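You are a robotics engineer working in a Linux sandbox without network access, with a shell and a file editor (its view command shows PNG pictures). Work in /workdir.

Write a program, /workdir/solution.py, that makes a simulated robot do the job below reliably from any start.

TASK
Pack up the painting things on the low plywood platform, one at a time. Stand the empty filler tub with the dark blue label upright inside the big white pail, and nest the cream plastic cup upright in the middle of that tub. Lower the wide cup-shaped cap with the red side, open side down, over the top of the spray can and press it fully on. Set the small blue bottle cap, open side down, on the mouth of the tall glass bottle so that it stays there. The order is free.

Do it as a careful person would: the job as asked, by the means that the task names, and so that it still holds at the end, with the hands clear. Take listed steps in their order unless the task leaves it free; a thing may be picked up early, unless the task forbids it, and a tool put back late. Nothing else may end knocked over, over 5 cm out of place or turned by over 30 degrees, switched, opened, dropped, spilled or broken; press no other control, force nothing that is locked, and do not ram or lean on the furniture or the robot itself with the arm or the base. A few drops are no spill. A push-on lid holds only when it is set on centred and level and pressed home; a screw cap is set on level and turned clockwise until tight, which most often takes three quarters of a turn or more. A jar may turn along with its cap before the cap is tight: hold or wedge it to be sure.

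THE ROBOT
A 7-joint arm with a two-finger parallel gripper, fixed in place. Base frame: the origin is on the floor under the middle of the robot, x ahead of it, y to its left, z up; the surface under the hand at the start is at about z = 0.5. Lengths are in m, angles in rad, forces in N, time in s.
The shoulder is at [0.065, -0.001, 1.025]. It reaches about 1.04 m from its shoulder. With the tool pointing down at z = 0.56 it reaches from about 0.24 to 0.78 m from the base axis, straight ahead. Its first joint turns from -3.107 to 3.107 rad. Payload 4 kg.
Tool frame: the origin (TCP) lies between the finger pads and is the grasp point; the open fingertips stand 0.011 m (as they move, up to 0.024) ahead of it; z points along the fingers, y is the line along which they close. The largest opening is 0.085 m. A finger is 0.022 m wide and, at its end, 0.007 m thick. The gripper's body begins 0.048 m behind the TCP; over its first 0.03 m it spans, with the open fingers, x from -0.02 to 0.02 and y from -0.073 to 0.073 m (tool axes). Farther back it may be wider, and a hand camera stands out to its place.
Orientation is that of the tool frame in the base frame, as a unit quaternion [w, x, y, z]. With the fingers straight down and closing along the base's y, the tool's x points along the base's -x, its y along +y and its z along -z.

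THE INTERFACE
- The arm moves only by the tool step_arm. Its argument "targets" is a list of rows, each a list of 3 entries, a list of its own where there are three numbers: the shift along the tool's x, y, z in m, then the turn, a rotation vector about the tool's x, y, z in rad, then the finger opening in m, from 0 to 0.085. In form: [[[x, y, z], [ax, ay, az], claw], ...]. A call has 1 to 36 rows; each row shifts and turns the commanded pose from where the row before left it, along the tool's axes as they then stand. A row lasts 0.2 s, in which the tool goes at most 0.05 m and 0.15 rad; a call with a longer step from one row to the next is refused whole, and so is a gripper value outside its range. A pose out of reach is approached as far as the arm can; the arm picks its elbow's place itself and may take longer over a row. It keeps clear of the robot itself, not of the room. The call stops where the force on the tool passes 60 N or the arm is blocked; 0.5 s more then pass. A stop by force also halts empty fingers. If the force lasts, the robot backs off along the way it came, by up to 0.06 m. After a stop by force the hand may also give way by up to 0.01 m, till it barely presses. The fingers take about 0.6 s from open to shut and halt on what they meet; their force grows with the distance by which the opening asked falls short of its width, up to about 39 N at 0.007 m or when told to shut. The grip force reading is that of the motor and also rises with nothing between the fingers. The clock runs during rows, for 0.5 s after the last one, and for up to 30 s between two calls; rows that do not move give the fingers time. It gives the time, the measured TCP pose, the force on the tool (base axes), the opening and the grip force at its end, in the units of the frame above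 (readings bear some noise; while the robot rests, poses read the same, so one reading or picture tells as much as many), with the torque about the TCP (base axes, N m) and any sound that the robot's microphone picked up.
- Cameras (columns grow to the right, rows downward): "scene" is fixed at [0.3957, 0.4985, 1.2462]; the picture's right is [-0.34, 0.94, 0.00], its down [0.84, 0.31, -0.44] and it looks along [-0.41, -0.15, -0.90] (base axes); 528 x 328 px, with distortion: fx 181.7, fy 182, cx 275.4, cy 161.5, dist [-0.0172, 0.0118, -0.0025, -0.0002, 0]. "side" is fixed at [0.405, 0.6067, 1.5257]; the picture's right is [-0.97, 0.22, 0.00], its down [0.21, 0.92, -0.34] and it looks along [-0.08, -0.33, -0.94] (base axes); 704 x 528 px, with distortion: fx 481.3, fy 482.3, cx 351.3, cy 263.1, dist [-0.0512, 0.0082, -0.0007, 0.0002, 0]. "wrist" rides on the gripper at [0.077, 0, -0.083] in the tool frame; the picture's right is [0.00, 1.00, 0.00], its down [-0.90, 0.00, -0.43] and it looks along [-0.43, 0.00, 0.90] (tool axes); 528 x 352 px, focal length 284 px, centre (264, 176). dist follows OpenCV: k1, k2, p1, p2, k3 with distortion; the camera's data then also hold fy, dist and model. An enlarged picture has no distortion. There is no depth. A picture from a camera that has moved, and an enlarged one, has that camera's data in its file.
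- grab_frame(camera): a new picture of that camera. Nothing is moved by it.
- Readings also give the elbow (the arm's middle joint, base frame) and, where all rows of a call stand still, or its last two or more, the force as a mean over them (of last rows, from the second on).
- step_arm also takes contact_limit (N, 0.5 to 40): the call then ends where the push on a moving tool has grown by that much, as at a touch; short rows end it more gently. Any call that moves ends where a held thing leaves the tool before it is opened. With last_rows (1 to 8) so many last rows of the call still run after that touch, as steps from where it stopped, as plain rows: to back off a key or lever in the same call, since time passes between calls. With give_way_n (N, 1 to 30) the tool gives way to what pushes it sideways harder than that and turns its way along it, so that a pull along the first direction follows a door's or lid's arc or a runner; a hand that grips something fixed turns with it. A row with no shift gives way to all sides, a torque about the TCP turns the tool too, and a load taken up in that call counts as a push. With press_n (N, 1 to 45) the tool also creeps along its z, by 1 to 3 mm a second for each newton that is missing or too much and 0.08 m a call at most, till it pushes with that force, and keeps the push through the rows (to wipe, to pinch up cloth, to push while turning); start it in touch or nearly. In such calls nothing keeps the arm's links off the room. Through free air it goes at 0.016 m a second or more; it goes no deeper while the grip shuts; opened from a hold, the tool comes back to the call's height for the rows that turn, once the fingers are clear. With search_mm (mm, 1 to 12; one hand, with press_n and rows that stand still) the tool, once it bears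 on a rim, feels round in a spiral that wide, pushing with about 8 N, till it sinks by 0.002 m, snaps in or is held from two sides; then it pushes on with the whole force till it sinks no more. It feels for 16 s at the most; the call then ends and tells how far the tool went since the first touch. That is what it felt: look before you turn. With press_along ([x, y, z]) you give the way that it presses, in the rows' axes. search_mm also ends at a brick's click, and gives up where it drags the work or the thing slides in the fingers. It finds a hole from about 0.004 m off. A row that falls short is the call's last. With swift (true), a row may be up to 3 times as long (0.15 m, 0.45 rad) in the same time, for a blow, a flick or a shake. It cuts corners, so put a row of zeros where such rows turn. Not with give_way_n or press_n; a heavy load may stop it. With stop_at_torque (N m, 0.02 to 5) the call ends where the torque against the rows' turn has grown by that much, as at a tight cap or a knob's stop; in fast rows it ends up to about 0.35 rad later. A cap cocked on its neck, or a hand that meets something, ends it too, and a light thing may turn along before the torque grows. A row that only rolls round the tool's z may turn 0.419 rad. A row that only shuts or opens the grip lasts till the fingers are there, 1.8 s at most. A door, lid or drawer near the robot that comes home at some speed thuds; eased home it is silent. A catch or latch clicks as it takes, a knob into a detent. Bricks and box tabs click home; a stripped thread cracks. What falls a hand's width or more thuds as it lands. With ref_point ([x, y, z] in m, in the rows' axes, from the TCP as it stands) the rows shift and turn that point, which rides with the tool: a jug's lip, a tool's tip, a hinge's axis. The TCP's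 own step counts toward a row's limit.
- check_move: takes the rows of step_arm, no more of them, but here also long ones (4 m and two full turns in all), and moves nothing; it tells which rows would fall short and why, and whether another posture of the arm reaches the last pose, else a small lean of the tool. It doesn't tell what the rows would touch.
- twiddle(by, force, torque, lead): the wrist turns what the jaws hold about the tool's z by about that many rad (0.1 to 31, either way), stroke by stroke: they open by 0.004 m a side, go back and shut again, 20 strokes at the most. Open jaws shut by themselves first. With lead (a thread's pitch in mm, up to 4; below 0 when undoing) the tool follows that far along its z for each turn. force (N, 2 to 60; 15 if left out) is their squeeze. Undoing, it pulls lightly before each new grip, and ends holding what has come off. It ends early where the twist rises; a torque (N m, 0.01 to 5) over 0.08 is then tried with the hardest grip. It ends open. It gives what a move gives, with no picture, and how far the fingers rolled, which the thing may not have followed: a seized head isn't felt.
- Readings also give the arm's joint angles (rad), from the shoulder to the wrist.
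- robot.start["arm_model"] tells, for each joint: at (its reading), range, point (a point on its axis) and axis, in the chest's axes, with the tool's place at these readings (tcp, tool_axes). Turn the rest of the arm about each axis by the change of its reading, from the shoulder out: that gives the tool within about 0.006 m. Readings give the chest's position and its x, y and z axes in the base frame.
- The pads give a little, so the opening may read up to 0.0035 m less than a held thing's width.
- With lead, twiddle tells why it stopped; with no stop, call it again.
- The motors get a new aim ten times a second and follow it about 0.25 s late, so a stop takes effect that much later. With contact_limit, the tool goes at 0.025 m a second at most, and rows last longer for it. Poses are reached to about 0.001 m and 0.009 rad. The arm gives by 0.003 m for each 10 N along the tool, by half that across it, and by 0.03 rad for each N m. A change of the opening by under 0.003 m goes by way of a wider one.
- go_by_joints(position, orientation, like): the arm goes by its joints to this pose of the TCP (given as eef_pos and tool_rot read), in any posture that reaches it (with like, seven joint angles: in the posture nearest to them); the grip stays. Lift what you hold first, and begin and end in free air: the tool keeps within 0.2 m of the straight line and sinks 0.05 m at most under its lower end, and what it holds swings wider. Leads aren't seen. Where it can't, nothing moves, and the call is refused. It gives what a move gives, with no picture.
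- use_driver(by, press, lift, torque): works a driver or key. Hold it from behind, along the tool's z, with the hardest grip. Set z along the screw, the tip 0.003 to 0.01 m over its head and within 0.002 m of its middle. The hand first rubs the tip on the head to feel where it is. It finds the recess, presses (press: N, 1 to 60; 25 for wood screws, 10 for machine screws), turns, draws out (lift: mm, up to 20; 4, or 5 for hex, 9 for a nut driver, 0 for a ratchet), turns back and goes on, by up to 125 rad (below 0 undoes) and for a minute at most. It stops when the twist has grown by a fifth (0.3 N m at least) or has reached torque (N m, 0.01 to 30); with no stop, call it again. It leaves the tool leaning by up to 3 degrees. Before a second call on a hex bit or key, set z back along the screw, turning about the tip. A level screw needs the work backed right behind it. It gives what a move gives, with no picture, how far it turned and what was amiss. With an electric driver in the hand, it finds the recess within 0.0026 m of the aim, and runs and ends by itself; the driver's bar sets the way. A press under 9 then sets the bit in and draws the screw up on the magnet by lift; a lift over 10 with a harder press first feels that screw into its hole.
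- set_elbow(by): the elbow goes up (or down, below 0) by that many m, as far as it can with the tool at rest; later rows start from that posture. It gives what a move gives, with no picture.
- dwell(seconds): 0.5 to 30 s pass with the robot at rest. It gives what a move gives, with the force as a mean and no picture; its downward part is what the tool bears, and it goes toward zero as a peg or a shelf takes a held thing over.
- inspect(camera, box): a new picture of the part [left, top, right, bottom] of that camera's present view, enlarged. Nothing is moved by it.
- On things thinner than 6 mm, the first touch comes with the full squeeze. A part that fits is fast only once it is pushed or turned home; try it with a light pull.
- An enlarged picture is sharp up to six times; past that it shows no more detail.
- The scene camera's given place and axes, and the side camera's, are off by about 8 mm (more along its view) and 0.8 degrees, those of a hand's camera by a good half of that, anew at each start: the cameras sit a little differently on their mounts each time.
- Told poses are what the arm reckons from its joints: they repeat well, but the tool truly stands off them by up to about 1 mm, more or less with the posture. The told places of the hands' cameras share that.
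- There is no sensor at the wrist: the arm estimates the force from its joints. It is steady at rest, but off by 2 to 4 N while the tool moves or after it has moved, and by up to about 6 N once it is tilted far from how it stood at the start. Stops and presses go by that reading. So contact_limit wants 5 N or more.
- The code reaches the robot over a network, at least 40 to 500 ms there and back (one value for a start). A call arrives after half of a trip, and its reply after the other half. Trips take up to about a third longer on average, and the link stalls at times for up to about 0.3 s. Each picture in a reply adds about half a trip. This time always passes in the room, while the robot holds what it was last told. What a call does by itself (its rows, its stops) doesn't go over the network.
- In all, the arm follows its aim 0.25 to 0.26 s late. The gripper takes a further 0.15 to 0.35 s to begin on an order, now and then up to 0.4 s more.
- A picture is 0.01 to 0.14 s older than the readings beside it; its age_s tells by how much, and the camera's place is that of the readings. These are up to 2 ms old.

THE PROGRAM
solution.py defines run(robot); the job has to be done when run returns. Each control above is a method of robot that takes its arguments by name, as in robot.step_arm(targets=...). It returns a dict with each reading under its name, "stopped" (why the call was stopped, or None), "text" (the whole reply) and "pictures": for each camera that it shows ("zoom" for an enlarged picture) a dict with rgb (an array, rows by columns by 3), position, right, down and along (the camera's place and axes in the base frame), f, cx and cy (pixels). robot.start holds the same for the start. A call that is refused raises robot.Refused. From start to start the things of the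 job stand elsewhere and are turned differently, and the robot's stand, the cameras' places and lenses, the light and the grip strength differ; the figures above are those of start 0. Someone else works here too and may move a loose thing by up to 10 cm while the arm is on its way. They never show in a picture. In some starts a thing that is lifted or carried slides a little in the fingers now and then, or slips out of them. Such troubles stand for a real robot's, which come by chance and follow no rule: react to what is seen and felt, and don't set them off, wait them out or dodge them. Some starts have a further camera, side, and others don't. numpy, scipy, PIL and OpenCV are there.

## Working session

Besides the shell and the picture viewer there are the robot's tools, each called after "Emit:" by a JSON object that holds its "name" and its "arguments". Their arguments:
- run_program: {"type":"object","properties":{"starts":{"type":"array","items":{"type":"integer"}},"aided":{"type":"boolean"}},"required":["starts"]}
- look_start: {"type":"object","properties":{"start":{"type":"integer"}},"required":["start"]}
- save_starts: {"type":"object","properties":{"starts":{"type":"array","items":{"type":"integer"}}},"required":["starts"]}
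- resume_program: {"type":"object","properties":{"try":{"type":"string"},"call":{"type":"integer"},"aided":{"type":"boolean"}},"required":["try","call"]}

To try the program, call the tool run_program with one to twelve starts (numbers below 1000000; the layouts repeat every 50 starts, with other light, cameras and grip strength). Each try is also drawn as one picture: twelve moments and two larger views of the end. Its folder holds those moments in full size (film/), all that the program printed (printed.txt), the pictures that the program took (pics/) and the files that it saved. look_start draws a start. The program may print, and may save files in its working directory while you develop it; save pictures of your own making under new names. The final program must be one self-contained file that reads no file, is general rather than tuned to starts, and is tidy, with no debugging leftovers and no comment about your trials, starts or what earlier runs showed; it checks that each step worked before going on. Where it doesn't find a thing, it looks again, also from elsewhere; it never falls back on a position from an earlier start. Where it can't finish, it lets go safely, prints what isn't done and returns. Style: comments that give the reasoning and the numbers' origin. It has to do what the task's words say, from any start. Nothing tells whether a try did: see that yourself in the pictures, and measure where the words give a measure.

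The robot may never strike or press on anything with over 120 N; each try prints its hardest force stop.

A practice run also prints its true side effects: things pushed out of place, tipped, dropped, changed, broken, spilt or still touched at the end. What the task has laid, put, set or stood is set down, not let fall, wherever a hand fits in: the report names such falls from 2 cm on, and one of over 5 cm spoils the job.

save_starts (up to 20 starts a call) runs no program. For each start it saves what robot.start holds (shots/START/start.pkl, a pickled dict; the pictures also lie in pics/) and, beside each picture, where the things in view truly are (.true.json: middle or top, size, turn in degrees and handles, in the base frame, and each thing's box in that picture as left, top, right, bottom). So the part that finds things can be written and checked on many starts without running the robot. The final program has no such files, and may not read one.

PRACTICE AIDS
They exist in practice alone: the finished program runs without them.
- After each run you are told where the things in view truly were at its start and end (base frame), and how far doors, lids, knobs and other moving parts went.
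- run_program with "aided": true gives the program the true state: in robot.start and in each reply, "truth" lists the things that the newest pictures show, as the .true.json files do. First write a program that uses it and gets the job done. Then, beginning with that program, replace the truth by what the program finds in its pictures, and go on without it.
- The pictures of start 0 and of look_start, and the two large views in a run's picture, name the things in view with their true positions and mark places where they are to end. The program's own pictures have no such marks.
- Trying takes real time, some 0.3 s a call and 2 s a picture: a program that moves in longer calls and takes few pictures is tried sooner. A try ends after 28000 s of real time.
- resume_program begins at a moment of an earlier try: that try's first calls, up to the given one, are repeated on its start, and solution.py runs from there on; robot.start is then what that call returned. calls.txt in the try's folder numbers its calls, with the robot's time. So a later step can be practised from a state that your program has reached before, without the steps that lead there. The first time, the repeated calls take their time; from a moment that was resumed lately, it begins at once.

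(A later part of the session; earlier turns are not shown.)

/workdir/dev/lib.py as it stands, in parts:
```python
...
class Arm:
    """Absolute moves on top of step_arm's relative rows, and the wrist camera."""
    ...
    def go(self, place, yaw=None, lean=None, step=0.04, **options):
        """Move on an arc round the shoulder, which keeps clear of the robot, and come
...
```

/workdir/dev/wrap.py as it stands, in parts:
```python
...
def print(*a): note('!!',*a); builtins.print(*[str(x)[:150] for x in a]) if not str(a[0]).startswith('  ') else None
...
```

```bash
cd /workdir; cat src/c_calib.py src/d_find.py src/e_fit.py
```

```text
# --------------------------------------------------------------- calibration

def specks(view, z):
    """Pixels of the 50 clearest dark specks in the plywood."""
    wood = cv2.morphologyEx(view.plywood().astype(np.uint8), cv2.MORPH_CLOSE, np.ones((5, 5)))
    wood = cv2.erode(wood, np.ones((9, 9)), borderValue=0)
    spread = view.on_level(np.argwhere(wood)[:, ::-1], z)
    spread = spread[apart(spread, view.place) < 0.8]
    if len(spread) < 1000:
        return np.zeros((0, 2))
    # Seen flat at 1 mm a cell, a speck looks the same from every side.
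    grid = level_grid(spread.min(0), spread.max(0), 0.001, z)
    grey = np.log(view.sample(view.rgb[..., :2].sum(2), grid) + 8)
    dark = cv2.GaussianBlur(grey, (0, 0), 5) - cv2.GaussianBlur(grey, (0, 0), 2.2)
    peaks = (dark == cv2.dilate(dark, np.ones((11, 11)))) & (dark > .015)
    i, j = np.nonzero((peaks & (view.sample(wood, grid) > 0))[1:-1, 1:-1])
    best = np.argsort(-dark[i + 1, j + 1])[:50]
    i, j = i[best] + 1, j[best] + 1
    points = grid[i, j]
    for axis, (before, after) in enumerate(((dark[i, j - 1], dark[i, j + 1]),
                                            (dark[i - 1, j], dark[i + 1, j]))):
        points[:, axis] += 0.0005 * (after - before) / (2 * dark[i, j] - before - after + 1e-9)
    return view.project(points)


def calibrate(views):
    """The mount's error and the platform's height that make all views agree on
    where the specks lie, and how many pairs of sightings then match."""
    guess = np.r_[np.zeros(6), 0.5]         # the task gives the surface as about z = 0.5
    seen = [specks(view, guess[6]) for view in views]

    def places(x):
        for view in views:
            view.remount(x)
        return [view.on_level(pixels, x[6])[:, :2] for view, pixels in zip(views, seen)]

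    def misfit(x):
        at = places(x)
        return np.concatenate([(at[a][i] - at[b][j]).ravel() for a, b, i, j in pairs]) / 0.0005

    for stage, gate in enumerate((.004, .003, .0015, .0012)):
        at, pairs = places(guess), []
        for a, b in itertools.combinations(range(len(views)), 2):
            gaps = at[a][:, None] - at[b][None]
            if stage == 0:
                # Uncalibrated views differ by up to 4 cm: take the shift with most votes.
                near = gaps[np.linalg.norm(gaps, axis=2) < .04]
                votes = cKDTree(near).query_ball_point(near, gate, return_length=True)
                if votes.max(initial=0) < 6:
                    continue
                gaps = gaps - near[votes.argmax()]
            pairs.append((a, b, *np.nonzero(np.linalg.norm(gaps, axis=2) < gate)))
        matches = sum(len(i) for _, _, i, _ in pairs)
        if matches < 20:
            break
        guess = least_squares(misfit, guess, x_scale=.005,
                              loss="cauchy" if stage else "soft_l1").x
    places(guess)
    return guess[:6], guess[6], matches


# ------------------------------------------------- finding things by colour

def platform_outline(views, z):
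    """Corners of the rectangle round the largest stretch of plywood."""
    grid = level_grid((-1.2, -1.2), (1.2, 1.2), 0.005, z)
    wood = np.max([view.sample(view.plywood().astype(np.uint8), grid) for view in views], 0)
    wood = cv2.morphologyEx(wood, cv2.MORPH_OPEN, np.ones((5, 5)))
    count, labels, stats, _ = cv2.connectedComponentsWithStats(wood)
    if count < 2:
        raise Setback("the plywood platform is not in sight")
    cells = grid[labels == 1 + stats[1:, cv2.CC_STAT_AREA].argmax()]
    return cv2.boxPoints(cv2.minAreaRect(cells[:, :2].astype(np.float32)))


def spots_within(corners, z, margin, step):
    """A grid of places at least margin inside the rectangle."""
    a, b = corners[1] - corners[0], corners[3] - corners[0]
    long_a, long_b = np.linalg.norm(a), np.linalg.norm(b)
    grid = level_grid((margin, margin), (long_a - margin, long_b - margin), step, z).reshape(-1, 3)
    grid[:, :2] = corners[0] + grid[:, :2] @ np.array([a / long_a, b / long_b])
    return grid


class Evidence:
    """How much each pixel of a whole picture is like each paint."""

    def __init__(self, view):
        self.view = view
        colours, wood = view.colours(0.7), view.plywood()
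        # With next to no plywood in view, its usual colour has to do.
        colours -= np.median(colours[wood], 0) if wood.sum() > 2000 else np.float32([.33, .63, 4.5])
        self.like = {paint: np.exp(-.5 * (((colours - middle) / spread) ** 2).sum(2)).astype(np.float32)
                     for paint, (middle, spread) in PAINTS.items()}
        self.edges = edge_image(view, 1.5)
        # The open fingers fill the lower corners: below 63 % of the height and
        # outside the middle third. What lies behind them is not known.
        rows, columns = wood.shape
        self.usable = np.ones(wood.shape, np.float32)
        self.usable[int(.63 * rows):] = 0
        self.usable[:, int(.33 * columns):int(.67 * columns)] = 1

    def explain(self, thing, foot):
        """Take a found thing's outline out of the evidence for the others."""
        hull = np.concatenate([foot + z * UP + (r + .003) * circle(24) for z, r in thing.profile])
        pixels = np.clip(self.view.project(hull), -5000, 5000).astype(np.int32)
        cv2.fillConvexPoly(self.usable, cv2.convexHull(pixels), 0)

    def tally(self, thing, feet):
        """For the thing standing at each of feet: likeness and weight summed over
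        points on it (row 0), just off its outline (row 1) and on its rim (row 2)."""
        camera = self.view.place
        toward = (camera - feet) * [1, 1, 0]
        toward /= np.linalg.norm(toward, axis=1, keepdims=True) + 1e-9
        across = np.cross(UP, toward)
        top, top_paint = thing.face
        top_radius, gap = thing.radius(top), 0.007
        sums = np.zeros((3, 2, len(feet)))

        def add(row, paint, height, radius, turns):
            points = (feet + height * UP)[:, None] + radius * (
                np.cos(turns)[:, None] * toward[:, None] + np.sin(turns)[:, None] * across[:, None])
            weight = self.view.sample(self.usable, points)
            if height < top:        # the thing's own top may hide these
                share = (top - height) / (camera[2] - points[..., 2:])
                passing = points + share * (camera - points)
                weight *= apart(passing, feet[:, None]) > top_radius + 0.004
            sums[row, 0] += (weight * self.view.sample(self.like[paint], points)).sum(1)
            sums[row, 1] += weight.sum(1)

        add(0, top_paint, top, top_radius - gap, np.arange(8) * np.pi / 4)
        add(1, top_paint, top, top_radius + gap, np.linspace(.5, 1.5, 5) * np.pi)
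        for height, paint in thing.bands:
            add(0, paint, height, thing.radius(height), np.linspace(-.9, .9, 4))
            add(1, paint, height, thing.radius(height) + gap, np.array([-.5, .5]) * np.pi)
        foot_paint = thing.bands[0][1] if thing.bands else top_paint
        add(1, foot_paint, 0, thing.radius(0) + gap, np.linspace(-.9, .9, 3))
        middles = (feet + top * UP)[:, None]
        rim = middles + top_radius * circle(12)
        outward = self.view.project(rim) - self.view.project(middles)
        along, whole = edge_strength(self.view, self.edges, rim, outward)
        weight = self.view.sample(self.usable, rim)
        sums[2] = (weight * (2 * along - whole) / (whole + 30)).sum(1), weight.sum(1)
        return sums


def score(thing, feet, evidence):
    """High if its paints show where it would stand and not around it, and its rim is an edge."""
    sums = sum(each.tally(thing, feet) for each in evidence)
    # The added weights keep a place that is hardly seen from scoring high.
    on, off, rim = (sums[:, 0] + [[0], [1], [0]]) / (sums[:, 1] + 4)
    return on - off + 0.5 * rim


def find_things(views, things, spots, known):
    """Which of the spots each of the things stands on, given the feet that are known."""
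    evidence = [Evidence(view) for view in views]
    taken, found = dict(known), {}
    for thing, foot in known.items():
        for each in evidence:
            each.explain(thing, foot)
    for thing in things:
        free = np.ones(len(spots), bool)
        for other, foot in taken.items():
            free &= apart(spots, foot) > thing.radius(0) + other.radius(0)
        scores = score(thing, spots[free], evidence)
        if scores.max() > thing.least_score:
            taken[thing] = found[thing] = spots[free][scores.argmax()]
            for each in evidence:
                each.explain(thing, found[thing])
    return found


# ---------------------------------------------- measuring a top by its edges

@dataclass
class Top:
    """A thing's top as measured: its middle, its axis, and the share of its
    outline along which an edge was found."""
    middle: np.ndarray
    axis: np.ndarray
    share: float

    @property
    def tilt(self):
        return np.arccos(min(self.axis[2], 1.0))


class RingFit:
    """Fits a thing's circles to the edges in a picture. A pose is the middle of
    its top and the x and y of a rotation vector."""

    def __init__(self, view, thing, expected):
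        self.view, self.expected = view, expected
        self.pixel = np.linalg.norm(expected[:3] - view.place) / view.focal     # its size there
        self.edges = edge_image(view, max(0.0002 / self.pixel, 1.2))
        depth, radius, upward = np.repeat(thing.rings, 90, axis=0).T[..., None]
        self.spoke = np.tile(np.arange(90), len(thing.rings))
        self.outward = circle(90)[self.spoke]
        self.points = radius * self.outward - depth * UP
        surface = self.turn(expected).apply(upward * UP + (1 - upward) * self.outward)
        sight = view.place - self.outline(expected)
        facing = (surface * sight).sum(1) > 0.1 * np.linalg.norm(sight, axis=1)
        self.spoke, self.outward, self.points = self.spoke[facing], self.outward[facing], self.points[facing]

    @staticmethod
    def turn(pose):
        return Rotation.from_rotvec([pose[3], pose[4], 0])

    def outline(self, pose, shift=0.0):
        return pose[:3] + (self.points + shift) @ self.turn(pose).as_matrix().T

    def normals(self, pose):
        """Across the outline, in the picture."""
        ahead = self.outline(pose, 1e-4 * np.cross(UP, self.outward))
        along = self.view.project(ahead) - self.view.project(self.outline(pose))
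        return np.c_[along[:, 1], -along[:, 0]] / np.linalg.norm(along, axis=1, keepdims=True)

    def search(self, reach, step, heights):
        """The best shift for each height. Heights are tried along the line of sight,
        where they change the size alone. Strong edges count no more than plain ones."""
        sight = self.expected[:3] - self.view.place
        grid = level_grid((-reach, -reach), (reach + step / 2,) * 2, step, 0).reshape(-1, 3)
        edges = edge_image(self.view, max(0.6 * step / self.pixel, 1.2))
        outline, n = self.outline(self.expected), self.normals(self.expected)
        for height in heights:
            shifts = grid + height * sight / sight[2]
            along, whole = edge_strength(self.view, edges, shifts[:, None] + outline, n)
            yield self.expected + np.r_[shifts[((2 * along - whole) / (whole + 8)).mean(1).argmax()], 0, 0]

    def refine(self, pose, free):
        """Draw the circles to the nearest edge on each spoke by changing the free
        parts of the pose. Gives the pose and how well each point fits, from 0 to 1."""
        close = max(0.0003, 1.2 * self.pixel)
        for window in (0.0012, 0.0006, 0.0005):
            grows = np.linspace(-1, 1, 41) * max(window, 2.5 * self.pixel)
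            points, n = self.outline(pose, grows[:, None, None] * self.outward), self.normals(pose)
            along, whole = edge_strength(self.view, self.edges, points, n)
            peak = along.argmax(0), np.arange(len(n))
            good = ((peak[0] > 0) & (peak[0] < len(grows) - 1) & (along[peak] > 6)
                    & (along[peak] > 0.8 * whole[peak]))
            pixels = self.view.project(points[peak])

            def misfit(values):
                pose[free] = values
                gaps = ((self.view.project(self.outline(pose)) - pixels) * n).sum(1) * self.pixel / close
                # A weak pull toward the expected tilt settles what the outline leaves open.
                return np.r_[gaps * good, (pose - self.expected)[3:] / 0.2]

            gaps = misfit(least_squares(misfit, pose[free], loss="cauchy", f_scale=0.5, x_scale=0.001).x)
        return pose, good * np.maximum(1 - gaps[:-2] ** 2, 0)


def measure_top(view, thing, middle, reach, rise=0.0, axis=UP):
    """Measure the thing's top, up to reach to the side of middle. With rise, its
    height may be that far off and its tilt is fitted too; without, both are taken
    as known. One circle fits the next one's edge at a wrong height, so every
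    height is followed up, and the one that explains most edges wins."""
    fit = RingFit(view, thing, np.r_[middle, np.cross(UP, axis)[:2]])
    step = max(min(thing.rings[0][1] / 10, 0.001), reach / 25)
    heights = np.linspace(-rise, rise, 1 + 2 * int(rise / 0.002))
    free = [0, 1, 2, 3, 4] if rise else [0, 1]
    pose, fitting = max((fit.refine(pose, free) for pose in fit.search(reach, step, heights)),
                        key=lambda result: result[1].sum())
    return Top(pose[:3], fit.turn(pose).apply(UP), len(set(fit.spoke[fitting > 0])) / 90)
```

```bash
cd /workdir; cat src/f_arm.py src/g_plan.py dev/wrap.py dev/build.sh dev/view.py; ls dev runs
```

```text
# ------------------------------------------------------------------- the arm

SHOULDER = np.array([0.065, 0.0, 1.025])
CAMERA = np.array([0.077, 0.0, -0.083])         # in the tool frame, as the task gives it
OPEN = 0.085


def tool_axes(yaw, lean):
    """The tool pointing down with its camera's side toward yaw, then turned about
    the fingers' closing line so that they lean that way."""
    return Rotation.from_euler("ZY", [yaw, -lean]).as_matrix() @ np.diag([1.0, -1.0, -1.0])


def to_polar(place):
    x, y = place[:2] - SHOULDER[:2]
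    return np.array([np.hypot(x, y), np.arctan2(y, x), place[2]])


def from_polar(radius, bearing, z):
    return np.array([SHOULDER[0] + radius * np.cos(bearing), SHOULDER[1] + radius * np.sin(bearing), z])


class Arm:
    """Absolute moves on top of step_arm's relative rows, and the wrist camera."""

    def __init__(self, robot):
        self.robot = robot
        self.mount = np.zeros(6)
        self.opening = OPEN
        self.heard = ""             # the sounds since this was last cleared
        self.read(robot.start)
        self.aim_anew()
        # The camera as told, in the tool frame, for aiming enlargements.
        self.lens = self.look()
        self.lens_axes = self.axes.T @ self.lens.axes

    def read(self, reply):
        self.reply = reply
        self.heard += "".join(line for line in reply.get("text", "").splitlines() if "heard" in line)
        self.place = np.array(reply["eef_pos"], float)
        w, x, y, z = reply["tool_rot"]
        self.axes = Rotation.from_quat([x, y, z, w]).as_matrix()

    def aim_anew(self):
        """Take the measured orientation as the commanded one. The last joint reads
        about yaw less bearing, which tells how often the wrist is wound round."""
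        self.aim = self.axes
        wound = to_polar(self.place)[1] + self.reply["joint angles"][6]
        yaw = np.arctan2(self.axes[1, 0], self.axes[0, 0])
        self.yaw = wound + (yaw - wound + np.pi) % (2 * np.pi) - np.pi
        self.lean = np.arcsin(self.axes[2, 0])

    def go(self, place, yaw=None, lean=None, step=0.04, **options):
        """Move on an arc round the shoulder, which keeps clear of the robot, and come
        to rest. Shifts start from the measured place, so errors do not add up.
        Returns why it was stopped, or None."""
        start = np.r_[to_polar(self.place), self.yaw, self.lean]
        end = np.r_[to_polar(place), self.yaw if yaw is None else yaw,
                    self.lean if lean is None else lean]
        change = end - start
        length = np.linalg.norm(change[:3] * [1, max(start[0], end[0]), 1])
        turn = np.linalg.norm(change[3:])
        count = int(max(length, turn / 3) / step) + 1
        rows, at, axes = [], self.place, self.aim
        for pose in np.linspace(start, end, count + 1)[1:]:
            next_at, next_axes = from_polar(*pose[:3]), tool_axes(*pose[3:])
            rows.append([(axes.T @ (next_at - at)).tolist(),
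                         Rotation.from_matrix(axes.T @ next_axes).as_rotvec().tolist(), self.opening])
            at, axes = next_at, next_axes
        rows += self.rest(3)
        for first in range(0, len(rows), 36):
            self.read(self.robot.step_arm(targets=rows[first:first + 36], **options))
            if self.reply["stopped"]:
                break
        self.aim, self.yaw, self.lean = axes, end[3], end[4]
        stopped = self.reply["stopped"]
        astray = Rotation.from_matrix(axes @ self.axes.T).magnitude() > 0.03
        if astray:
            self.aim_anew()
        if not stopped and (astray or np.linalg.norm(self.place - place) > 0.008):
            stopped = "the arm fell short"
        return stopped

    def rest(self, rows):
        return [[[0, 0, 0], [0, 0, 0], self.opening]] * rows

    def move(self, place, yaw=None, lean=None, **options):
        """A move through what should be free air."""
        stopped = self.go(place, yaw, lean, **options)
        if stopped and not self.reply["stopped"]:       # a push before it leaves the aim off
            stopped = self.go(place, yaw, lean, **options)
        if stopped:
            raise Setback(f"a move was cut short ({stopped})")

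    def grip(self, opening):
        self.opening = opening
        self.read(self.robot.step_arm(targets=self.rest(4)))
        return self.reply["width"]

    def raise_elbow(self):
        """The elbow drifts sideways over long moves and takes the wrist's range with it."""
        self.read(self.robot.set_elbow(by=0.3))

    def camera_offset(self, yaw, lean):
        """From the TCP to the calibrated camera."""
        return tool_axes(yaw, lean) @ (CAMERA + self.lens_axes @ self.mount[:3])

    def look(self):
        return View(self.robot.grab_frame(camera="wrist")["pictures"]["wrist"], self.mount)

    def look_at(self, point, radius):
        """An enlarged picture of the ball round point."""
        lens, axes = self.lens, self.axes @ self.lens_axes
        lens.picture = dict(position=self.place + self.axes @ CAMERA,
                            right=axes[:, 0], down=axes[:, 1], along=axes[:, 2])
        lens.remount(self.mount)
        pixels = lens.project(point + radius * circle(16))
        size = np.array(lens.rgb.shape[1::-1])
        middle, span = (pixels.max(0) + pixels.min(0)) / 2, np.ptp(pixels, axis=0)
        # The box keeps the picture's shape; past six times there is no more detail.
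        span = size * np.clip((span / size).max(), 1 / 6, 1)
        corner = np.clip(middle - span / 2, 0, size - span)
        box = np.r_[corner, corner + span].round().astype(int).tolist()
        return View(self.robot.inspect(camera="wrist", box=box)["pictures"]["zoom"], self.mount)


# ------------------------------------------------- choosing the hand's pose

def fingertip(opening):
    """How far the fingertips stand ahead of the TCP: they swing out as they shut."""
    return np.interp(opening, [0, .03, .05, .07, OPEN], [.024, .024, .022, .017, .011])


def hand_points(opening):
    """Points on the hand's outside, in the tool frame, as the fixed cameras show it."""
    tip, half = fingertip(opening), opening / 2
    links = np.interp(opening, [0, OPEN], [.063, .074])
    boxes = (((-.011, .011), (0, half + .013), (-.015, tip)),       # fingers
             ((-.018, .018), (0, half + .031), (-.048, -.018)),     # knuckles
             ((-.020, .020), (0, links), (-.100, -.045)),           # linkage
             ((-.058, -.03), (0, .018), (-.125, -.080)),            # connector
             ((.065, .100), (0, .016), (-.113, -.075)),             # camera
             ((.035, .065), (0, .009), (-.122, -.098)),             # its bracket
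             ((.035, .080), (0, .047), (-.165, -.135)))             # the wrist's own camera
    points = [np.stack(np.meshgrid(np.linspace(*x, 3), np.linspace(-y[1], y[1], 9),
                                   np.linspace(*z, 3)), -1).reshape(-1, 3) for x, y, z in boxes]
    points += [z * UP + 0.039 * circle(16) for z in np.arange(-.095, -.3, -.03)]    # body, wrist
    return np.concatenate(points)


def clearance(points, feet):
    """Least distance of points from the things at feet. All that lies under a
    thing's outline counts as solid, since the hand comes straight down."""
    least = np.inf
    for thing, foot in feet.items():
        side, height = apart(points, foot)[:, None], points[:, 2:] - foot[2]
        levels = np.r_[np.arange(0, thing.height, 0.015), thing.height]
        least = min(least, np.hypot(np.maximum(side - thing.radius(levels), 0),
                                    np.maximum(height - levels, 0)).min())
    return least


def within_reach(place, yaw, lean):
    """The wrist's centre lies 0.31 behind the TCP, and by the arm's model 0.27 to
    0.73 from the shoulder; both ends are given a margin."""
    wrist = place - 0.31 * tool_axes(yaw, lean)[:, 2]
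    return 0.30 < np.linalg.norm(wrist - SHOULDER) < 0.716


def best_yaw(target, offset, lean, opening, start_z, obstacles):
    """(cost, yaw) of the best way for the TCP to come down from start_z to
    target + offset(yaw); (inf, None) if there is none."""
    points, best = hand_points(opening), (np.inf, None)
    nearby = {thing: foot for thing, foot in obstacles.items() if apart(foot, target) < 0.35}
    # The last joint turns 3.05 rad either way from the camera facing outward.
    for turn in sorted(np.linspace(-2.6, 2.6, 27), key=abs):
        yaw, cost = to_polar(target)[1] + turn, 0.1 * abs(turn)
        if cost >= best[0]:
            break
        place = target + offset(yaw)
        if all(within_reach(np.r_[place[:2], z], yaw, lean) for z in (place[2], start_z)):
            room = clearance(place + points @ tool_axes(yaw, lean).T, nearby)
            if room > 0.002:
                # Room counts up to 2.5 cm, and the more the less there is of it.
                best = min(best, (cost + 0.02 / min(room, 0.025) - 0.8, yaw))
    return best



# ---- development logging
import pickle, traceback, builtins
_LOG=[]; _JOB=[]; _TXT=[]; _SUR=[]
_NM={'pail':'white p','tub':'tub','cup':'plastic cup','spray can':'spray paint can',"spray can's cap":'spray can cap','glass bottle':'glass bottle','bottle cap':'screw cap'}
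def note(*a): _TXT.append(' '.join(str(x) for x in a))
def print(*a): note('!!',*a); builtins.print(*[str(x)[:150] for x in a]) if not str(a[0]).startswith('  ') else None
def _true(thing):
    tr=_JOB[0].arm.robot.known; tr=[tr[k] for k in sorted(tr) if _NM[thing.name] in k]
    return tr[0] if tr else None
_mt=measure_top
def measure_top(view,thing,middle,reach,*a,**k):
    t=_mt(view,thing,middle,reach,*a,**k); J=_JOB[0]; arm=J.arm; tr=_true(thing)
    _LOG.append(dict(pic={k:v for k,v in view.picture.items()},mount=arm.mount,name=thing.name,args=(middle.copy(),reach)+a,kw=k,top=(t.middle.copy(),t.axis.copy(),t.share),truth=tr,place=arm.place,axes=arm.axes,level=J.level,held=J.held and J.held.name))
    e=''
    if tr and 'centre' in tr: e='true err %s tilt %s'%(((t.middle-t.axis*thing.height/2-tr['centre'])*1e3).round(1),tr.get('tilt'))
    elif tr: e='true err %s'%((t.middle-tr['top'])[:2]*1e3).round(1)
    note('  #%d %s%s d%s tilt %.1f sh %.2f'%(len(_LOG)-1,thing.name,'*' if a else '',((t.middle-middle)*1e3).round(1),np.degrees(t.tilt),t.share),e,'w',arm.reply['width'],arm.reply['grasp_force'])
    return t
_ft=find_things
def find_things(views,things,spots,known):
    f=_ft(views,things,spots,known); o=[]
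    for t in things:
        tr=_true(t)
        if t not in f: o.append(t.name+' MISSING')
        elif tr:
            e=apart(f[t],np.array(tr.get('centre',tr.get('top'))))
            if e>.008: o.append('%s OFF %.0f'%(t.name,e*1e3))
    _SUR.append(dict(pics=[v.picture for v in views],mount=_JOB[0].arm.mount,things=[t.name for t in things],known={k.name:v for k,v in known.items()},found={k.name:v for k,v in f.items()},truth=dict(_JOB[0].arm.robot.known),corners=_JOB[0].corners,level=_JOB[0].level))
    note('  survey',len(_SUR)-1,o)
    return f
class _Spy:
    def __init__(s,r): s.r=r; s.start=r.start; s.known={}; s.Refused=r.Refused; s.n=0
    def __getattr__(s,n):
        def f(**k):
            d=getattr(s.r,n)(**k); s.n+=1
            for t in d.get('truth') or []:
                o=s.known.get(t['name']); s.known[t['name']]=t; h=_JOB and _JOB[0].held
                if o and 'centre' in t and not (h and _NM[h.name] in t['name']) and apart(t['centre'],o['centre'])>.01: note('  MOVED',t['name'],o['centre'],t['centre'],t['tilt'],'call',s.n)
            h=[l for l in d.get('text','').splitlines() if 'heard' in l]
            if d.get('stopped') or h: note('  call',s.n,n,'stopped:',(d.get('stopped') or '')[:60],h,d.get('eef_pos'),d.get('wrist_force'),d.get('width'),'t',d.get('time_s'))
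            return d
        return f
def _trace(name):
    f=getattr(Job,name)
    def g(s,*a,**k):
        note('>',name,*[getattr(x,'name',np.round(x,3) if isinstance(x,(float,np.ndarray)) else x) for x in a],'call',s.arm.robot.n,'t',s.arm.reply['time_s'])
        return f(s,*a,**k)
    setattr(Job,name,g)
for _n in ('pick','set_aside','seat','let_go','survey','confirm'): _trace(_n)
def run(robot):
    J=Job(_Spy(robot)); _JOB.append(J)
    try: J.run()
    except Exception: builtins.print(traceback.format_exc()[-600:]); note(traceback.format_exc())
    note('mount',(J.arm.mount[:3]*1e3).round(1),np.degrees(J.arm.mount[3:]).round(2),'level',round(J.level,4))
    pickle.dump(_LOG,open('log.pkl','wb')); pickle.dump(_SUR,open('sur.pkl','wb')); open('trace.txt','w').write('\n'.join(_TXT)+'\n')
cd /workdir; cat src/[a-z]_*.py > dev/lib.py; cat dev/lib.py $1 > solution.py
from data import *
from lib import *
TH={t.name:t for t in THINGS}
def last(s=None):
    return sorted(glob.glob('runs/*_start%s'%('*' if s is None else s)))[-1]
def draw(l,top=None,th=None,size=400,marks=True,gamma=.7):
    v=View(l['pic'],l['mount']); th=th or TH[l['name']]; mid,ax,sh=top or l['top']
    R=Rotation.from_rotvec(np.cross(UP,ax))
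    allp=np.concatenate([v.project(mid+R.apply(r*circle(36)-d*UP)) for d,r,_ in th.rings])
    c=(allp.max(0)+allp.min(0))/2; h=max(np.ptp(allp,axis=0).max()*.62,10); k=size/2/h
    im=cv2.warpAffine(v.rgb,np.array([[k,0,size/2-k*c[0]],[0,k,size/2-k*c[1]]]),(size,size),flags=cv2.INTER_CUBIC)
    im=(255*(im.clip(0,255)/255)**gamma).astype(np.uint8)
    if marks:
        for p in (allp-c)*k+size/2: cv2.circle(im,tuple(int(round(x)) for x in p),1,(0,255,0),-1)
    cv2.putText(im,'%s %.2f'%(l.get('i',''),sh),(4,14),0,.5,(255,0,0),1)
    return im
def log(d):
    L=pickle.load(open(d+'/log.pkl','rb'))
    for i,l in enumerate(L): l['i']=i
    return L
if __name__=='__main__':
    d=glob.glob('runs/'+sys.argv[1]+'*')[0]; L=log(d)
    idx=[int(x) for x in sys.argv[2:]] or range(len(L))
    mont([draw(L[i]) for i in idx],4,'v/a.png')
dev:
build.sh
cal.pkl
data.py
e1.py
e10.py
e11.py
e12.py
e2.py
e3.py
e4.py
e5.py
e6.py
e7.py
e8.py
e9.py
e_fit_old.py
h_job_old.py
lib.py
lib0.py
lib1.py
meas1.py
polar.py
rect.py
rings.py
stats.py
t1.py
t10.py
t11.py
t12.py
t13.py
t14.py
t15.py
t16.py
t17.py
t18.py
t19.py
t2.py
t20.py
t21.py
t22.py
t3.py
t4.py
t5.py
t6.py
t7.py
t8.py
t9.py
view.py
wrap.py
x.py

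runs:
003_start5
004_start5
005_start5
006_start5
007_start5
008_start0
008_start1
008_start10
008_start6
009_start0
009_start1
010_start10
010_start11
010_start12
010_start13
010_start2
010_start3
010_start4
010_start5
010_start6
010_start7
010_start8
010_start9
011_start10
011_start11
012_start5
013_start5
014_start5
015_start5
016_start12
016_start5
016_start9
017_start5
018_start5
019_start5
020_start5
021_start1
021_start11
021_start5
021_start8
022_start1
022_start11
022_start14
022_start20
022_start3
022_start8
023_start1
023_start11
023_start14
024_start1
024_start11
024_start14
024_start8
025_start1
025_start2
025_start3
025_start8
026_start1
026_start12
026_start19
026_start3
026_start4
026_start6
026_start7
026_start9
```

```bash
cd /workdir; ls runs/026_start3; sed -n 1,75p runs/026_start3/trace.txt | cut -c1-220; sed -n 100,120p runs/026_start3/calls.txt | cut -c1-200
```

```text
calls.txt
film
film.png
log.pkl
pics
printed.txt
solution.py
sur.pkl
trace.txt
  survey 0 []
> pick tub 0.155 0.0 0.0 call 20 t 38.3
  #0 tub d[-2.   0.4  0. ] tilt 0.0 sh 0.78 true err [-0.4 -0.9  0.6] tilt 0 w 0.03 0.1
  #1 tub d[-0.  -0.2  0. ] tilt 0.0 sh 0.71 true err [-0.4 -1.2  0.6] tilt 0 w 0.03 0.1
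  #2 tub* d[ 0.2 -0.5  0.8] tilt 0.7 sh 0.72 true err [ 0.4 -0.6  0.5] tilt 1 w 0.0564 0.1
  #3 tub* d[ 0.1 -0.5  0.4] tilt 0.7 sh 0.73 true err [-0.4 -0.6 -0.1] tilt 0 w 0.0564 0.0
> seat tub call 33 t 78.8
  #4 pail d[-1.4  0.   0. ] tilt 0.0 sh 0.77 true err [ 0.5 -1.6  0.1] tilt 0 w 0.0564 0.0
  #5 tub* d[ 0.4 -0.5  1.2] tilt 0.5 sh 0.72 true err [ 0.1 -2.3  0.6] tilt 0 w 0.0564 0.0
  #6 tub* d[ 0.2 -0.3  0.3] tilt 0.4 sh 0.68 true err [ 0.7 -0.6 -0.2] tilt 0 w 0.0564 0.0
> let_go call 41 t 104.7
> confirm tub call 43 t 109.1
  #7 tub* d[0.6 0.  0.3] tilt 5.4 sh 0.81 true err [-4.8 -2.7  1.2] tilt 0 w 0.0297 0.0
> survey call 46 t 113.4
  survey 1 []
> pick cup 0.407 0.05 0.0 call 55 t 128.2
  #8 cup d[-5.1 -2.8  0. ] tilt 0.0 sh 0.71 true err [-0.5 -2.7  0.6] tilt 0 w 0.03 0.1
  #9 cup d[-0.9  1.3  0. ] tilt 0.0 sh 0.54 true err [-1.3 -1.4  0.6] tilt 0 w 0.03 0.0
  #10 cup* d[1.7 0.  1.1] tilt 0.3 sh 0.74 true err [-0.  -0.9  0.7] tilt 0 w 0.0471 0.0
  #11 cup* d[ 1.7 -0.1  0.6] tilt 0.5 sh 0.73 true err [-0.2 -0.8  0.8] tilt 0 w 0.0471 0.1
> set_aside call 68 t 158.4
  #12 cup* d[ 2.1 -0.1  1.2] tilt 0.6 sh 0.72 true err [ 0.9 -1.3  1.6] tilt 0 w 0.0471 0.1
> let_go call 73 t 170.1
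> pick cup 0.238 0.0 0.0 call 75 t 174.9
  #13 cup d[ 1.1 -2.   0. ] tilt 0.0 sh 0.71 true err [-0.8 -2.7  0.6] tilt 0 w 0.03 0.1
  MOVED plastic cup [0.715, 0.158, 0.542] [0.66, 0.227, 0.542] 0 call 82
  #14 cup d[-3.9 -5.   0. ] tilt 0.0 sh 0.08 true err [ 50.3 -76.7   0.6] tilt 0 w 0.03 0.1
!! cup: the cup is not where it was
> survey call 83 t 191.9
  survey 2 []
> pick cup 0.364 0.0 0.0 call 93 t 208.0
  #15 cup d[-5.2 -2.7  0. ] tilt 0.0 sh 0.72 true err [-1.6 -1.7  0.6] tilt 0 w 0.0309 0.2
  #16 cup d[ 0.6 -0.4  0. ] tilt 0.0 sh 0.56 true err [-1.  -2.   0.6] tilt 0 w 0.0309 0.0
  #17 cup* d[ 1.8 -0.1  1.3] tilt 1.6 sh 0.70 true err [ 0.5 -1.   0.9] tilt 2 w 0.048 0.0
  #18 cup* d[-1.1 -0.7 -1.6] tilt 1.6 sh 0.63 true err [-1.9 -1.6 -2.4] tilt 2 w 0.048 0.0
> seat cup call 106 t 239.6
  #19 tub d[-0.8 -0.3  0. ] tilt 0.0 sh 0.91 true err [ 0.4 -0.9  0.6] tilt 0 w 0.048 0.1
  #20 cup* d[-0.3 -1.4 -1.2] tilt 2.6 sh 0.69 true err [-1.1 -3.3 -2. ] tilt 2 w 0.048 0.0
  #21 cup* d[-0.3 -1.4 -1.8] tilt 1.9 sh 0.70 true err [ 0.  -2.9 -2.2] tilt 2 w 0.048 0.0
  #22 cup* d[-0.3 -1.7 -1.7] tilt 2.0 sh 0.70 true err [ 0.1 -3.1 -2.2] tilt 2 w 0.048 0.1
  call 116 step_arm stopped: stopped in row 4: the force on the tool changed by as much a [] [0.2484, 0.509, 0.6287] [0.0, -1.0, -2.0] 0.0465 t 265.7
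!! cup: the cup does not go down into the tub
> set_aside call 116 t 265.7
  MOVED empty filler tub [0.248, 0.508, 0.825] [0.401, 0.355, 0.824] 0 call 118
  #23 cup* d[-2.3 -3.9  7.3] tilt 1.5 sh 0.54 true err [-2.8 -6.1 -4.3] tilt 4 w 0.0459 0.0
  call 121 step_arm stopped: stopped in row 1: the force on the tool changed by as much a [] [0.4019, 0.3551, 0.6244] [0.0, 1.0, -1.3] 0.0465 t 275.5
> let_go call 121 t 275.5
> survey call 123 t 279.8
  survey 3 ['cup MISSING']
  survey 4 ['cup MISSING']
> confirm cup call 144 t 315.6
  #24 cup* d[-5.8 -7.8 24.5] tilt 18.6 sh 0.39 true err [-148.9  149.6   -4.1] tilt 4 w 0.0852 0.0
> survey call 146 t 326.5
  survey 5 []
  #25 spray can d[ 0.4 -0.5  0. ] tilt 0.0 sh 0.88 true err [-0.2 -1.2  0.1] tilt 0 w 0.0852 0.0
  #26 spray can d[ 0.1 -0.2  0. ] tilt 0.0 sh 0.89 true err [-0.1 -1.3  0.1] tilt 0 w 0.0852 0.0
> pick bottle cap -0.354 0.0 0.0 call 159 t 348.8
  #27 bottle cap d[ 1.4 -0.8  0. ] tilt 0.0 sh 0.73 true err [-0.8  0.4  0.1] tilt 0 w 0.0465 0.0
!! bottle cap: the bottle cap is not where it was
> survey call 163 t 355.9
  survey 6 []
  #28 spray can d[ 0.4 -0.8  0. ] tilt 0.0 sh 0.89 true err [-0.2 -1.4  0.1] tilt 0 w 0.0852 0.1
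  #29 spray can d[0.  0.2 0. ] tilt 0.0 sh 0.91 true err [-0.2 -1.2  0.1] tilt 0 w 0.0852 0.0
> pick bottle cap -0.354 0.0 0.0 call 176 t 379.1
  #30 bottle cap d[ 1.6 -1.   0. ] tilt 0.0 sh 0.70 true err [-0.6  0.3  0.1] tilt 0 w 0.0459 0.2
!! bottle cap: the bottle cap is not where it was
> survey call 180 t 386.0
  survey 7 []
  #31 spray can d[ 0.5 -0.9  0. ] tilt 0.0 sh 0.86 true err [-0.  -1.6  0.1] tilt 0 w 0.0852 0.1
  #32 spray can d[-0.   0.1  0. ] tilt 0.0 sh 0.90 true err [-0.  -1.4  0.1] tilt 0 w 0.0852 0.1
> pick bottle cap -0.354 0.0 0.0 call 193 t 408.7
  #33 bottle cap d[ 1.7 -2.   0. ] tilt 0.0 sh 0.97 true err [-0.5 -0.8  0.1] tilt 0 w 0.0459 0.1
  #34 bottle cap d[-0.1  0.   0. ] tilt 0.0 sh 1.00 true err [-0.6 -0.8  0.1] tilt 0 w 0.0459 0.1
  #35 bottle cap* d[-0.7 -0.9 -0.6] tilt 0.3 sh 0.99 true err [-0.2 -1.4 -0.5] tilt 0 w 0.0321 24.1
  #36 bottle cap* d[ 0.  -0.1  0.1] tilt 0.2 sh 0.99 true err [-0.7 -1.6 -0.5] tilt 0 w 0.0321 23.5
100 231.1 s inspect
101 232.8 s step_arm
102 234.8 s step_arm
103 236.8 s step_arm
104 237.0 s inspect
105 239.6 s step_arm
106 239.9 s inspect
107 243.1 s step_arm
108 247.4 s step_arm
109 247.6 s inspect
110 249.4 s step_arm
111 249.7 s inspect
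112 257.0 s step_arm
113 257.3 s inspect
114 259.3 s step_arm
115 259.5 s inspect
116 265.7 s step_arm
117 268.4 s step_arm
118 270.9 s step_arm
119 273.7 s step_arm
120 273.9 s inspect
```

```bash
cd /workdir; for s in 1 6 9 19 4 7 12; do echo == $s; grep -n -A9 "> seat cup" runs/026_start$s/trace.txt | head -12 | cut -c1-200; done; cat dev/e9.py | head -60
```

```text
== 1
29:> seat cup call 89 t 197.1
30-  #17 tub d[-0.6 -0.4  0. ] tilt 0.0 sh 0.92 true err [-0.4  0.3  0.5] tilt 0 w 0.0472 0.0
31-  #18 cup* d[-0.   0.9  1.9] tilt 2.3 sh 0.72 true err [-0.7  0.1  1.1] tilt 1 w 0.0472 0.0
32-  #19 cup* d[-0.4 -1.2 -2.2] tilt 0.3 sh 0.59 true err [-0.8 -1.1 -2.5] tilt 1 w 0.0472 0.1
33-  #20 cup* d[-0.5 -1.  -1.8] tilt 0.1 sh 0.60 true err [-0.4 -0.5 -2.2] tilt 1 w 0.0472 0.1
34-  call 99 step_arm stopped: stopped in row 5: the force on the tool changed by as much a [] [0.2837, 0.5362, 0.6264] [-0.5, 0.3, -0.7] 0.0464 t 223.1
35-!! cup: the cup does not go down into the tub
36-> set_aside call 99 t 223.1
37-  MOVED empty filler tub [0.283, 0.536, 0.826] [0.3, 0.373, 0.539] 89 call 101
38-  call 101 step_arm stopped:  ['heard: thud'] [0.6403, 0.1178, 0.8822] [-0.4, 0.6, 0.3] 0.0464 t 230.1
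--
48:> seat cup call 127 t 283.7
== 6
37:> seat cup call 110 t 247.1
38-  #22 tub d[-0.4 -0.6  0. ] tilt 0.0 sh 0.96 true err [-0.4  0.3  0.2] tilt 0 w 0.0467 0.0
39-  #23 cup* d[0.3 1.5 2.2] tilt 1.8 sh 0.69 true err [-0.9  0.5  1.5] tilt 1 w 0.0467 0.2
40-  #24 cup* d[-1.1 -1.  -1.4] tilt 1.1 sh 0.70 true err [-1.2 -1.7 -1.8] tilt 1 w 0.0467 0.1
41-  call 118 step_arm stopped: stopped in row 4: the force on the tool changed by as much a [] [0.2991, 0.4922, 0.6289] [-0.3, 0.1, -2.4] 0.046 t 272.2
42-!! cup: the cup does not go down into the tub
43-> set_aside call 118 t 272.2
44-  MOVED empty filler tub [0.297, 0.49, 0.825] [0.439, 0.339, 0.824] 1 call 120
45-  #25 cup* d[-2.5 -2.8  8.3] tilt 2.2 sh 0.49 true err [-2.6 -4.6 -5. ] tilt 3 w 0.0456 0.0
46-  call 123 step_arm stopped: stopped in row 1: the force on the tool changed by as much a [] [0.4412, 0.3431, 0.6241] [-1.5, -0.4, -1.6] 0.046 t 282.7
== 9
30:> seat cup call 89 t 187.0
31-  #16 tub d[-0.6 -0.7  0. ] tilt 0.0 sh 0.88 true err [1.7 0.5 1.1] tilt 0 w 0.0477 0.1
32-  #17 cup* d[-0.2 -2.3 -2.7] tilt 1.3 sh 0.61 true err [ 0.2 -2.2 -2.2] tilt 1 w 0.0477 0.1
33-  #18 cup* d[ 0.2 -2.2 -3. ] tilt 1.1 sh 0.62 true err [ 1.1 -2.1 -2.4] tilt 1 w 0.0477 0.1
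34-  call 97 step_arm stopped: stopped in row 3: the force on the tool changed by as much a [] [0.1979, 0.521, 0.6329] [-1.2, 0.4, -1.1] 0.0468 t 208.9
35-!! cup: the cup does not go down into the tub
36-> set_aside call 97 t 208.9
37-  MOVED empty filler tub [0.195, 0.519, 0.823] [0.504, 0.154, 0.823] 2 call 99
38-  #19 cup* d[4.4 3.5 1.9] tilt 6.4 sh 0.37 true err [ 9.3  1.  -9.9] tilt 4 w 0.0468 0.0
39-  call 102 step_arm stopped: stopped in row 1: the force on the tool changed by as much a [] [0.5061, 0.1529, 0.6251] [-0.6, 0.0, 0.8] 0.0468 t 219.8
== 19
23:> seat cup call 72 t 184.4
24-  #14 tub d[-0.3 -0.3  0. ] tilt 0.0 sh 0.96 true err [0.5 1.3 1.1] tilt 0 w 0.0476 0.0
25-  #15 cup* d[ 1.  -1.4 -2.5] tilt 2.2 sh 0.70 true err [-0.  -1.2 -1.8] tilt 2 w 0.0476 0.1
26-  #16 cup* d[ 1.  -1.7 -2.9] tilt 2.0 sh 0.69 true err [-0.6 -1.9 -1.8] tilt 2 w 0.0476 0.0
27-  call 80 step_arm stopped: stopped in row 4: the force on the tool changed by as much a [] [0.1079, 0.4654, 0.6289] [3.3, -1.7, -1.4] 0.0468 t 209.8
28-!! cup: the cup does not go down into the tub
29-> set_aside call 80 t 209.8
30-  MOVED empty filler tub [0.108, 0.464, 0.826] [0.391, 0.447, 0.826] 1 call 82
31-  #17 cup* d[3.9 3.6 5.3] tilt 3.0 sh 0.36 true err [ 2.3  8.6 -5.3] tilt 3 w 0.0465 0.1
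32-  call 85 step_arm stopped: stopped in row 1: the force on the tool changed by as much a [] [0.391, 0.4494, 0.6229] [0.1, -4.0, 1.5] 0.0468 t 221.5
== 4
31:> seat cup call 93 t 210.8
32-  #19 tub d[-0.9 -0.2  0. ] tilt 0.0 sh 0.92 true err [0.5 1.4 0.8] tilt 0 w 0.0468 0.0
33-  #20 cup* d[ 0.1 -1.1 -1. ] tilt 0.5 sh 0.72 true err [-0.6 -1.3 -1.1] tilt 0 w 0.0468 0.1
34-  #21 cup* d[-0.2 -1.  -1.3] tilt 0.5 sh 0.72 true err [-0.4 -1.8 -0.6] tilt 0 w 0.0468 0.1
35-> let_go call 101 t 236.7
36-> confirm cup call 103 t 241.4
37-  #22 cup* d[-8.6 -7.1 -4.6] tilt 11.0 sh 0.58 true err [ -4.2 -12.2  -2.5] tilt 2 w 0.0304 0.1
38-> survey call 106 t 245.8
39-  survey 2 []
40-  #23 spray can d[-0.3 -3.7  0. ] tilt 0.0 sh 0.78 true err [0.7 0.8 0.3] tilt 0 w 0.0852 0.0
== 7
42:> seat cup call 123 t 298.4
43-  #24 tub d[-0.5 -0.2  0. ] tilt 0.0 sh 0.98 true err [-1.  -0.5  1.4] tilt 0 w 0.0465 0.1
44-  #25 cup* d[-1.1 -1.  -3.6] tilt 0.7 sh 0.69 true err [-1.5 -2.9 -1.2] tilt 1 w 0.0465 0.1
45-  #26 cup* d[-1.  -1.1 -3.6] tilt 0.3 sh 0.62 true err [-1.5 -3.  -1.9] tilt 1 w 0.0465 0.0
46-  #27 cup* d[-1.  -1.2 -3.7] tilt 0.8 sh 0.71 true err [-1.  -2.6 -1.9] tilt 1 w 0.0465 0.1
47-> let_go call 133 t 328.6
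48-> confirm cup call 135 t 333.5
49-  #28 cup* d[-8.3 -7.5  2.8] tilt 8.3 sh 0.54 true err [-5.1 -3.8  4.2] tilt 0 w 0.0295 0.1
50-> survey call 138 t 338.2
51-  survey 3 []
== 12
38:> seat cup call 110 t 238.2
39-  #22 tub d[0.4 0.2 0. ] tilt 0.0 sh 0.87 true err [-0.1 -1.5 -0.2] tilt 0 w 0.0473 0.1
40-  #23 cup* d[2.1 0.  4.5] tilt 1.3 sh 0.60 true err [ 1.8 -0.8  2.8] tilt 1 w 0.0473 0.0
41-  #24 cup* d[0.6 0.2 2.6] tilt 2.0 sh 0.57 true err [ 1.7 -2.2  1.2] tilt 1 w 0.0473 0.2
42-> let_go call 118 t 261.9
43-> confirm cup call 120 t 266.5
44-  #25 cup* d[-9.3 -6.8 -4. ] tilt 13.6 sh 0.60 true err [ 0.6 -7.6 -3.4] tilt 1 w 0.03 0.0
45-> survey call 123 t 270.7
46-  survey 2 []
47-  #26 spray can d[0.5 0.1 0. ] tilt 0.0 sh 0.79 true err [ 0.1 -1.9 -0.7] tilt 0 w 0.0853 0.2
def run(robot):
    a=Arm(robot); a.opening=0.
    p0=a.place.copy(); a.move(p0); yaw=a.yaw
    ex,ey=a.axes[:,0].copy(),a.axes[:,1].copy(); R0=a.axes.copy()
    def tell(s):
        T={t['name']:t for t in robot.grab_frame(camera='wrist')['truth']}; c=T['screw cap']
        print(s,((a.place-p0)@R0*1e3).round(1),a.reply['wrist_force'][2],c['centre'],c['tilt'],c['yaw'],T.get('glass bottle',{}).get('centre'))
    for dx,dy in ((0,0),(.8,0),(-.8,0),(0,.8),(0,-.8),(1.6,0),(-1.6,0),(0,1.6),(0,-1.6)):
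        p=p0+(dx*ex+dy*ey)*1e-3
        a.go(p,yaw);a.go(p-.003*UP);a.go(p-.003*UP); q=((a.place-p0)@R0*1e3).round(1)
        a.go(p-.0068*UP,step=.001)
        for t in (.12,.24,.36,.48):
            a.read(robot.step_arm(targets=[[[0,0,0],[0,0,.06],0]]*2+a.rest(2))); a.aim=a.aim@Rotation.from_rotvec([0,0,.12]).as_matrix(); a.yaw-=.12
            if a.place[2]<p0[2]-.0062: break
        st=a.go(np.r_[a.place[:2],p0[2]-.02],contact_limit=5,step=.001)
        tell('%s pre %s turn %s'%((dx,dy),q,t))
        a.go(np.r_[a.place[:2],p0[2]])
```

```bash
cd /workdir; cat > dev/e13.py <<'E'
def run(robot):
    a=Arm(robot); a.opening=0.047
    p0=a.place.copy(); yaw=a.yaw
    def tell(s):
        T={t['name']:t for t in a.reply['truth']}
        c=T.get('plastic cup'); t=T.get('empty filler tub')
        print(s,'z %.1f'%(a.place[2]*1e3),'F',a.reply['wrist_force'],'Tz',a.reply['wrist_torque'][2],'w',a.reply['width'],'cup',c['centre'][2],c['yaw'],c['tilt'],'tub',t['centre'][2],t['yaw'],'rel %.1f'%((c['yaw']-t['yaw'])%(360/14)),(a.reply['stopped'] or '')[:20])
    a.go(np.r_[p0[:2],.65]); tell('')
    for z in np.arange(.644,.627,-.002):
        a.go(np.r_[p0[:2],z]); tell('')
    for k in range(2):
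      for t in (.3,-.3,0):
        a.go(np.r_[p0[:2],z],yaw+t); tell('turn %.2f'%t)
      z-=.002; a.go(np.r_[p0[:2],z]); tell('')
    for k in range(8):
        z-=.002; a.go(np.r_[p0[:2],z]); tell('')
        if a.reply['wrist_force'][2]>35: break
E
sh dev/build.sh dev/e13.py
```

```text
(no output)
```

Emit:
{"name": "resume_program", "arguments": {"try": "026_start6", "call": 117, "aided": true}}

```text
start 6: the program ran to its end; ended at 307 s after 24 calls; force stops 0; side effects: tub is still touched; floor cup is still touched; picture: runs/027_start6/film.png
truly, at the start (base frame, m): screw cap middle [0.677, 0.215, 0.507], turned -45.0 degrees; glass bottle middle [0.646, 0.344, 0.627], turned 129.0 degrees; spray paint can middle [0.551, 0.144, 0.586], turned 60.0 degrees; empty filler tub middle [0.738, 0.269, 0.567], turned 32.0 degrees; plastic cup middle [0.822, 0.058, 0.542], turned 42.0 degrees
truly, at the end (base frame, m): screw cap middle [0.677, 0.215, 0.507], turned -45.0 degrees; glass bottle middle [0.646, 0.344, 0.627], turned 129.0 degrees; spray paint can middle [0.551, 0.144, 0.586], turned 60.0 degrees; empty filler tub middle [0.3, 0.492, 0.57], turned 85.0 degrees; plastic cup middle [0.301, 0.495, 0.582], turned 103.0 degrees; white pail middle [0.298, 0.489, 0.6], turned 180.0 degrees; spray can cap middle [0.549, 0.497, 0.525], turned -45.0 degrees
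 z 650.0 F [0.4, -1.2, -0.9] Tz -0.06 w 0.0467 cup 0.597 102.0 1 tub 0.571 87.0 rel 15.0 
 z 644.7 F [-0.9, -0.6, 2.0] Tz -0.06 w 0.0467 cup 0.592 102.0 1 tub 0.571 87.0 rel 15.0 
 z 641.9 F [0.1, 0.9, -0.4] Tz -0.1 w 0.0467 cup 0.59 102.0 3 tub 0.571 87.0 rel 15.0 
 z 639.7 F [1.8, 0.2, -1.6] Tz -0.06 w 0.0467 cup 0.588 102.0 4 tub 0.571 86.0 rel 16.0 
 z 639.4 F [0.5, 0.8, 1.0] Tz -0.07 w 0.0467 cup 0.588 102.0 4 tub 0.571 86.0 rel 16.0 
 z 637.6 F [-0.1, 1.7, 3.8] Tz -0.02 w 0.0467 cup 0.588 103.0 4 tub 0.571 86.0 rel 17.0 
 z 635.3 F [-0.3, 0.5, 7.2] Tz -0.02 w 0.0467 cup 0.588 103.0 4 tub 0.571 86.0 rel 17.0 
 z 632.8 F [-1.3, 0.8, 6.6] Tz 0.06 w 0.0467 cup 0.588 103.0 4 tub 0.571 86.0 rel 17.0 
 z 630.1 F [-0.9, 0.5, 7.8] Tz 0.06 w 0.0467 cup 0.588 102.0 4 tub 0.571 86.0 rel 16.0 
 z 628.5 F [-0.9, 1.5, 7.5] Tz 0.02 w 0.0467 cup 0.587 103.0 4 tub 0.571 86.0 rel 17.0 
turn 0.30 z 626.9 F [-2.0, -0.1, 6.9] Tz -0.01 w 0.0464 cup 0.585 119.0 4 tub 0.571 102.0 rel 17.0 
turn -0.30 z 626.3 F [-1.3, 1.5, 5.2] Tz -0.02 w 0.0464 cup 0.585 85.0 4 tub 0.571 68.0 rel 17.0 
turn 0.00 z 626.2 F [-0.4, 0.8, 1.8] Tz -0.07 w 0.046 cup 0.585 102.0 4 tub 0.571 85.0 rel 17.0 
 z 626.3 F [-1.8, -2.4, 3.7] Tz -0.08 w 0.046 cup 0.585 102.0 4 tub 0.571 85.0 rel 17.0 
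turn 0.30 z 626.0 F [-1.0, -1.5, 4.3] Tz -0.05 w 0.046 cup 0.585 120.0 4 tub 0.571 102.0 rel 18.0 
turn -0.30 z 625.9 F [-1.9, 0.7, 4.0] Tz -0.01 w 0.046 cup 0.585 85.0 4 tub 0.571 68.0 rel 17.0 
turn 0.00 z 625.6 F [-1.1, 0.9, 2.6] Tz -0.06 w 0.046 cup 0.585 102.0 4 tub 0.571 85.0 rel 17.0 
 z 625.3 F [-0.7, -0.2, 6.2] Tz -0.03 w 0.0464 cup 0.585 102.0 4 tub 0.571 85.0 rel 17.0 
 z 624.5 F [-0.3, -0.8, 8.9] Tz -0.02 w 0.0467 cup 0.584 102.0 4 tub 0.571 85.0 rel 17.0 
 z 623.1 F [0.9, -1.0, 12.7] Tz 0.0 w 0.0464 cup 0.584 102.0 4 tub 0.571 85.0 rel 17.0 
 z 622.1 F [-2.2, -1.5, 19.8] Tz -0.06 w 0.046 cup 0.583 102.0 4 tub 0.571 85.0 rel 17.0 
 z 622.0 F [-1.2, -1.8, 30.1] Tz -0.06 w 0.046 cup 0.583 102.0 4 tub 0.571 85.0 rel 17.0 
 z 620.0 F [-4.2, -2.7, 37.2] Tz -0.06 w 0.046 cup 0.582 103.0 4 tub 0.57 85.0 rel 18.0
```

```bash
cd /workdir; cat > dev/e13.py <<'E'
def run(robot):
    a=Arm(robot); a.opening=0.047
    p0=a.place.copy(); yaw=a.yaw
    def st():
        T={t['name']:t for t in a.reply['truth']}
        return T.get('plastic cup'),T.get('empty filler tub')
    def tell(s):
        c,t=st()
        print(s,'z %.1f'%(a.place[2]*1e3),'F',a.reply['wrist_force'][2],'cup',c['centre'],c['yaw'],c['tilt'],'tub',t['centre'],t['yaw'],'rel %.1f'%((c['yaw']-t['yaw']+12.86)%(360/14)-12.86),(a.reply['stopped'] or '')[:20])
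    def centre(z):
        c,t=st(); rel=(c['yaw']-t['yaw']+12.86)%(360/14)-12.86
        a.go(np.r_[p0[:2],z],a.yaw-np.radians(rel))
    a.go(np.r_[p0[:2],.66]); tell('')
    centre(.66); tell('c')
    for z in (.652,.648,.646,.644,.642,.64,.636,.632,.628,.622):
        a.go(np.r_[p0[:2],z]); y=a.yaw
        for t in (-.5,.2):
            a.go(np.r_[p0[:2],z],y+t); tell('turn %.2f'%t)
        centre(z)
    tell('end')
E
sh dev/build.sh dev/e13.py
```

```text
(no output)
```

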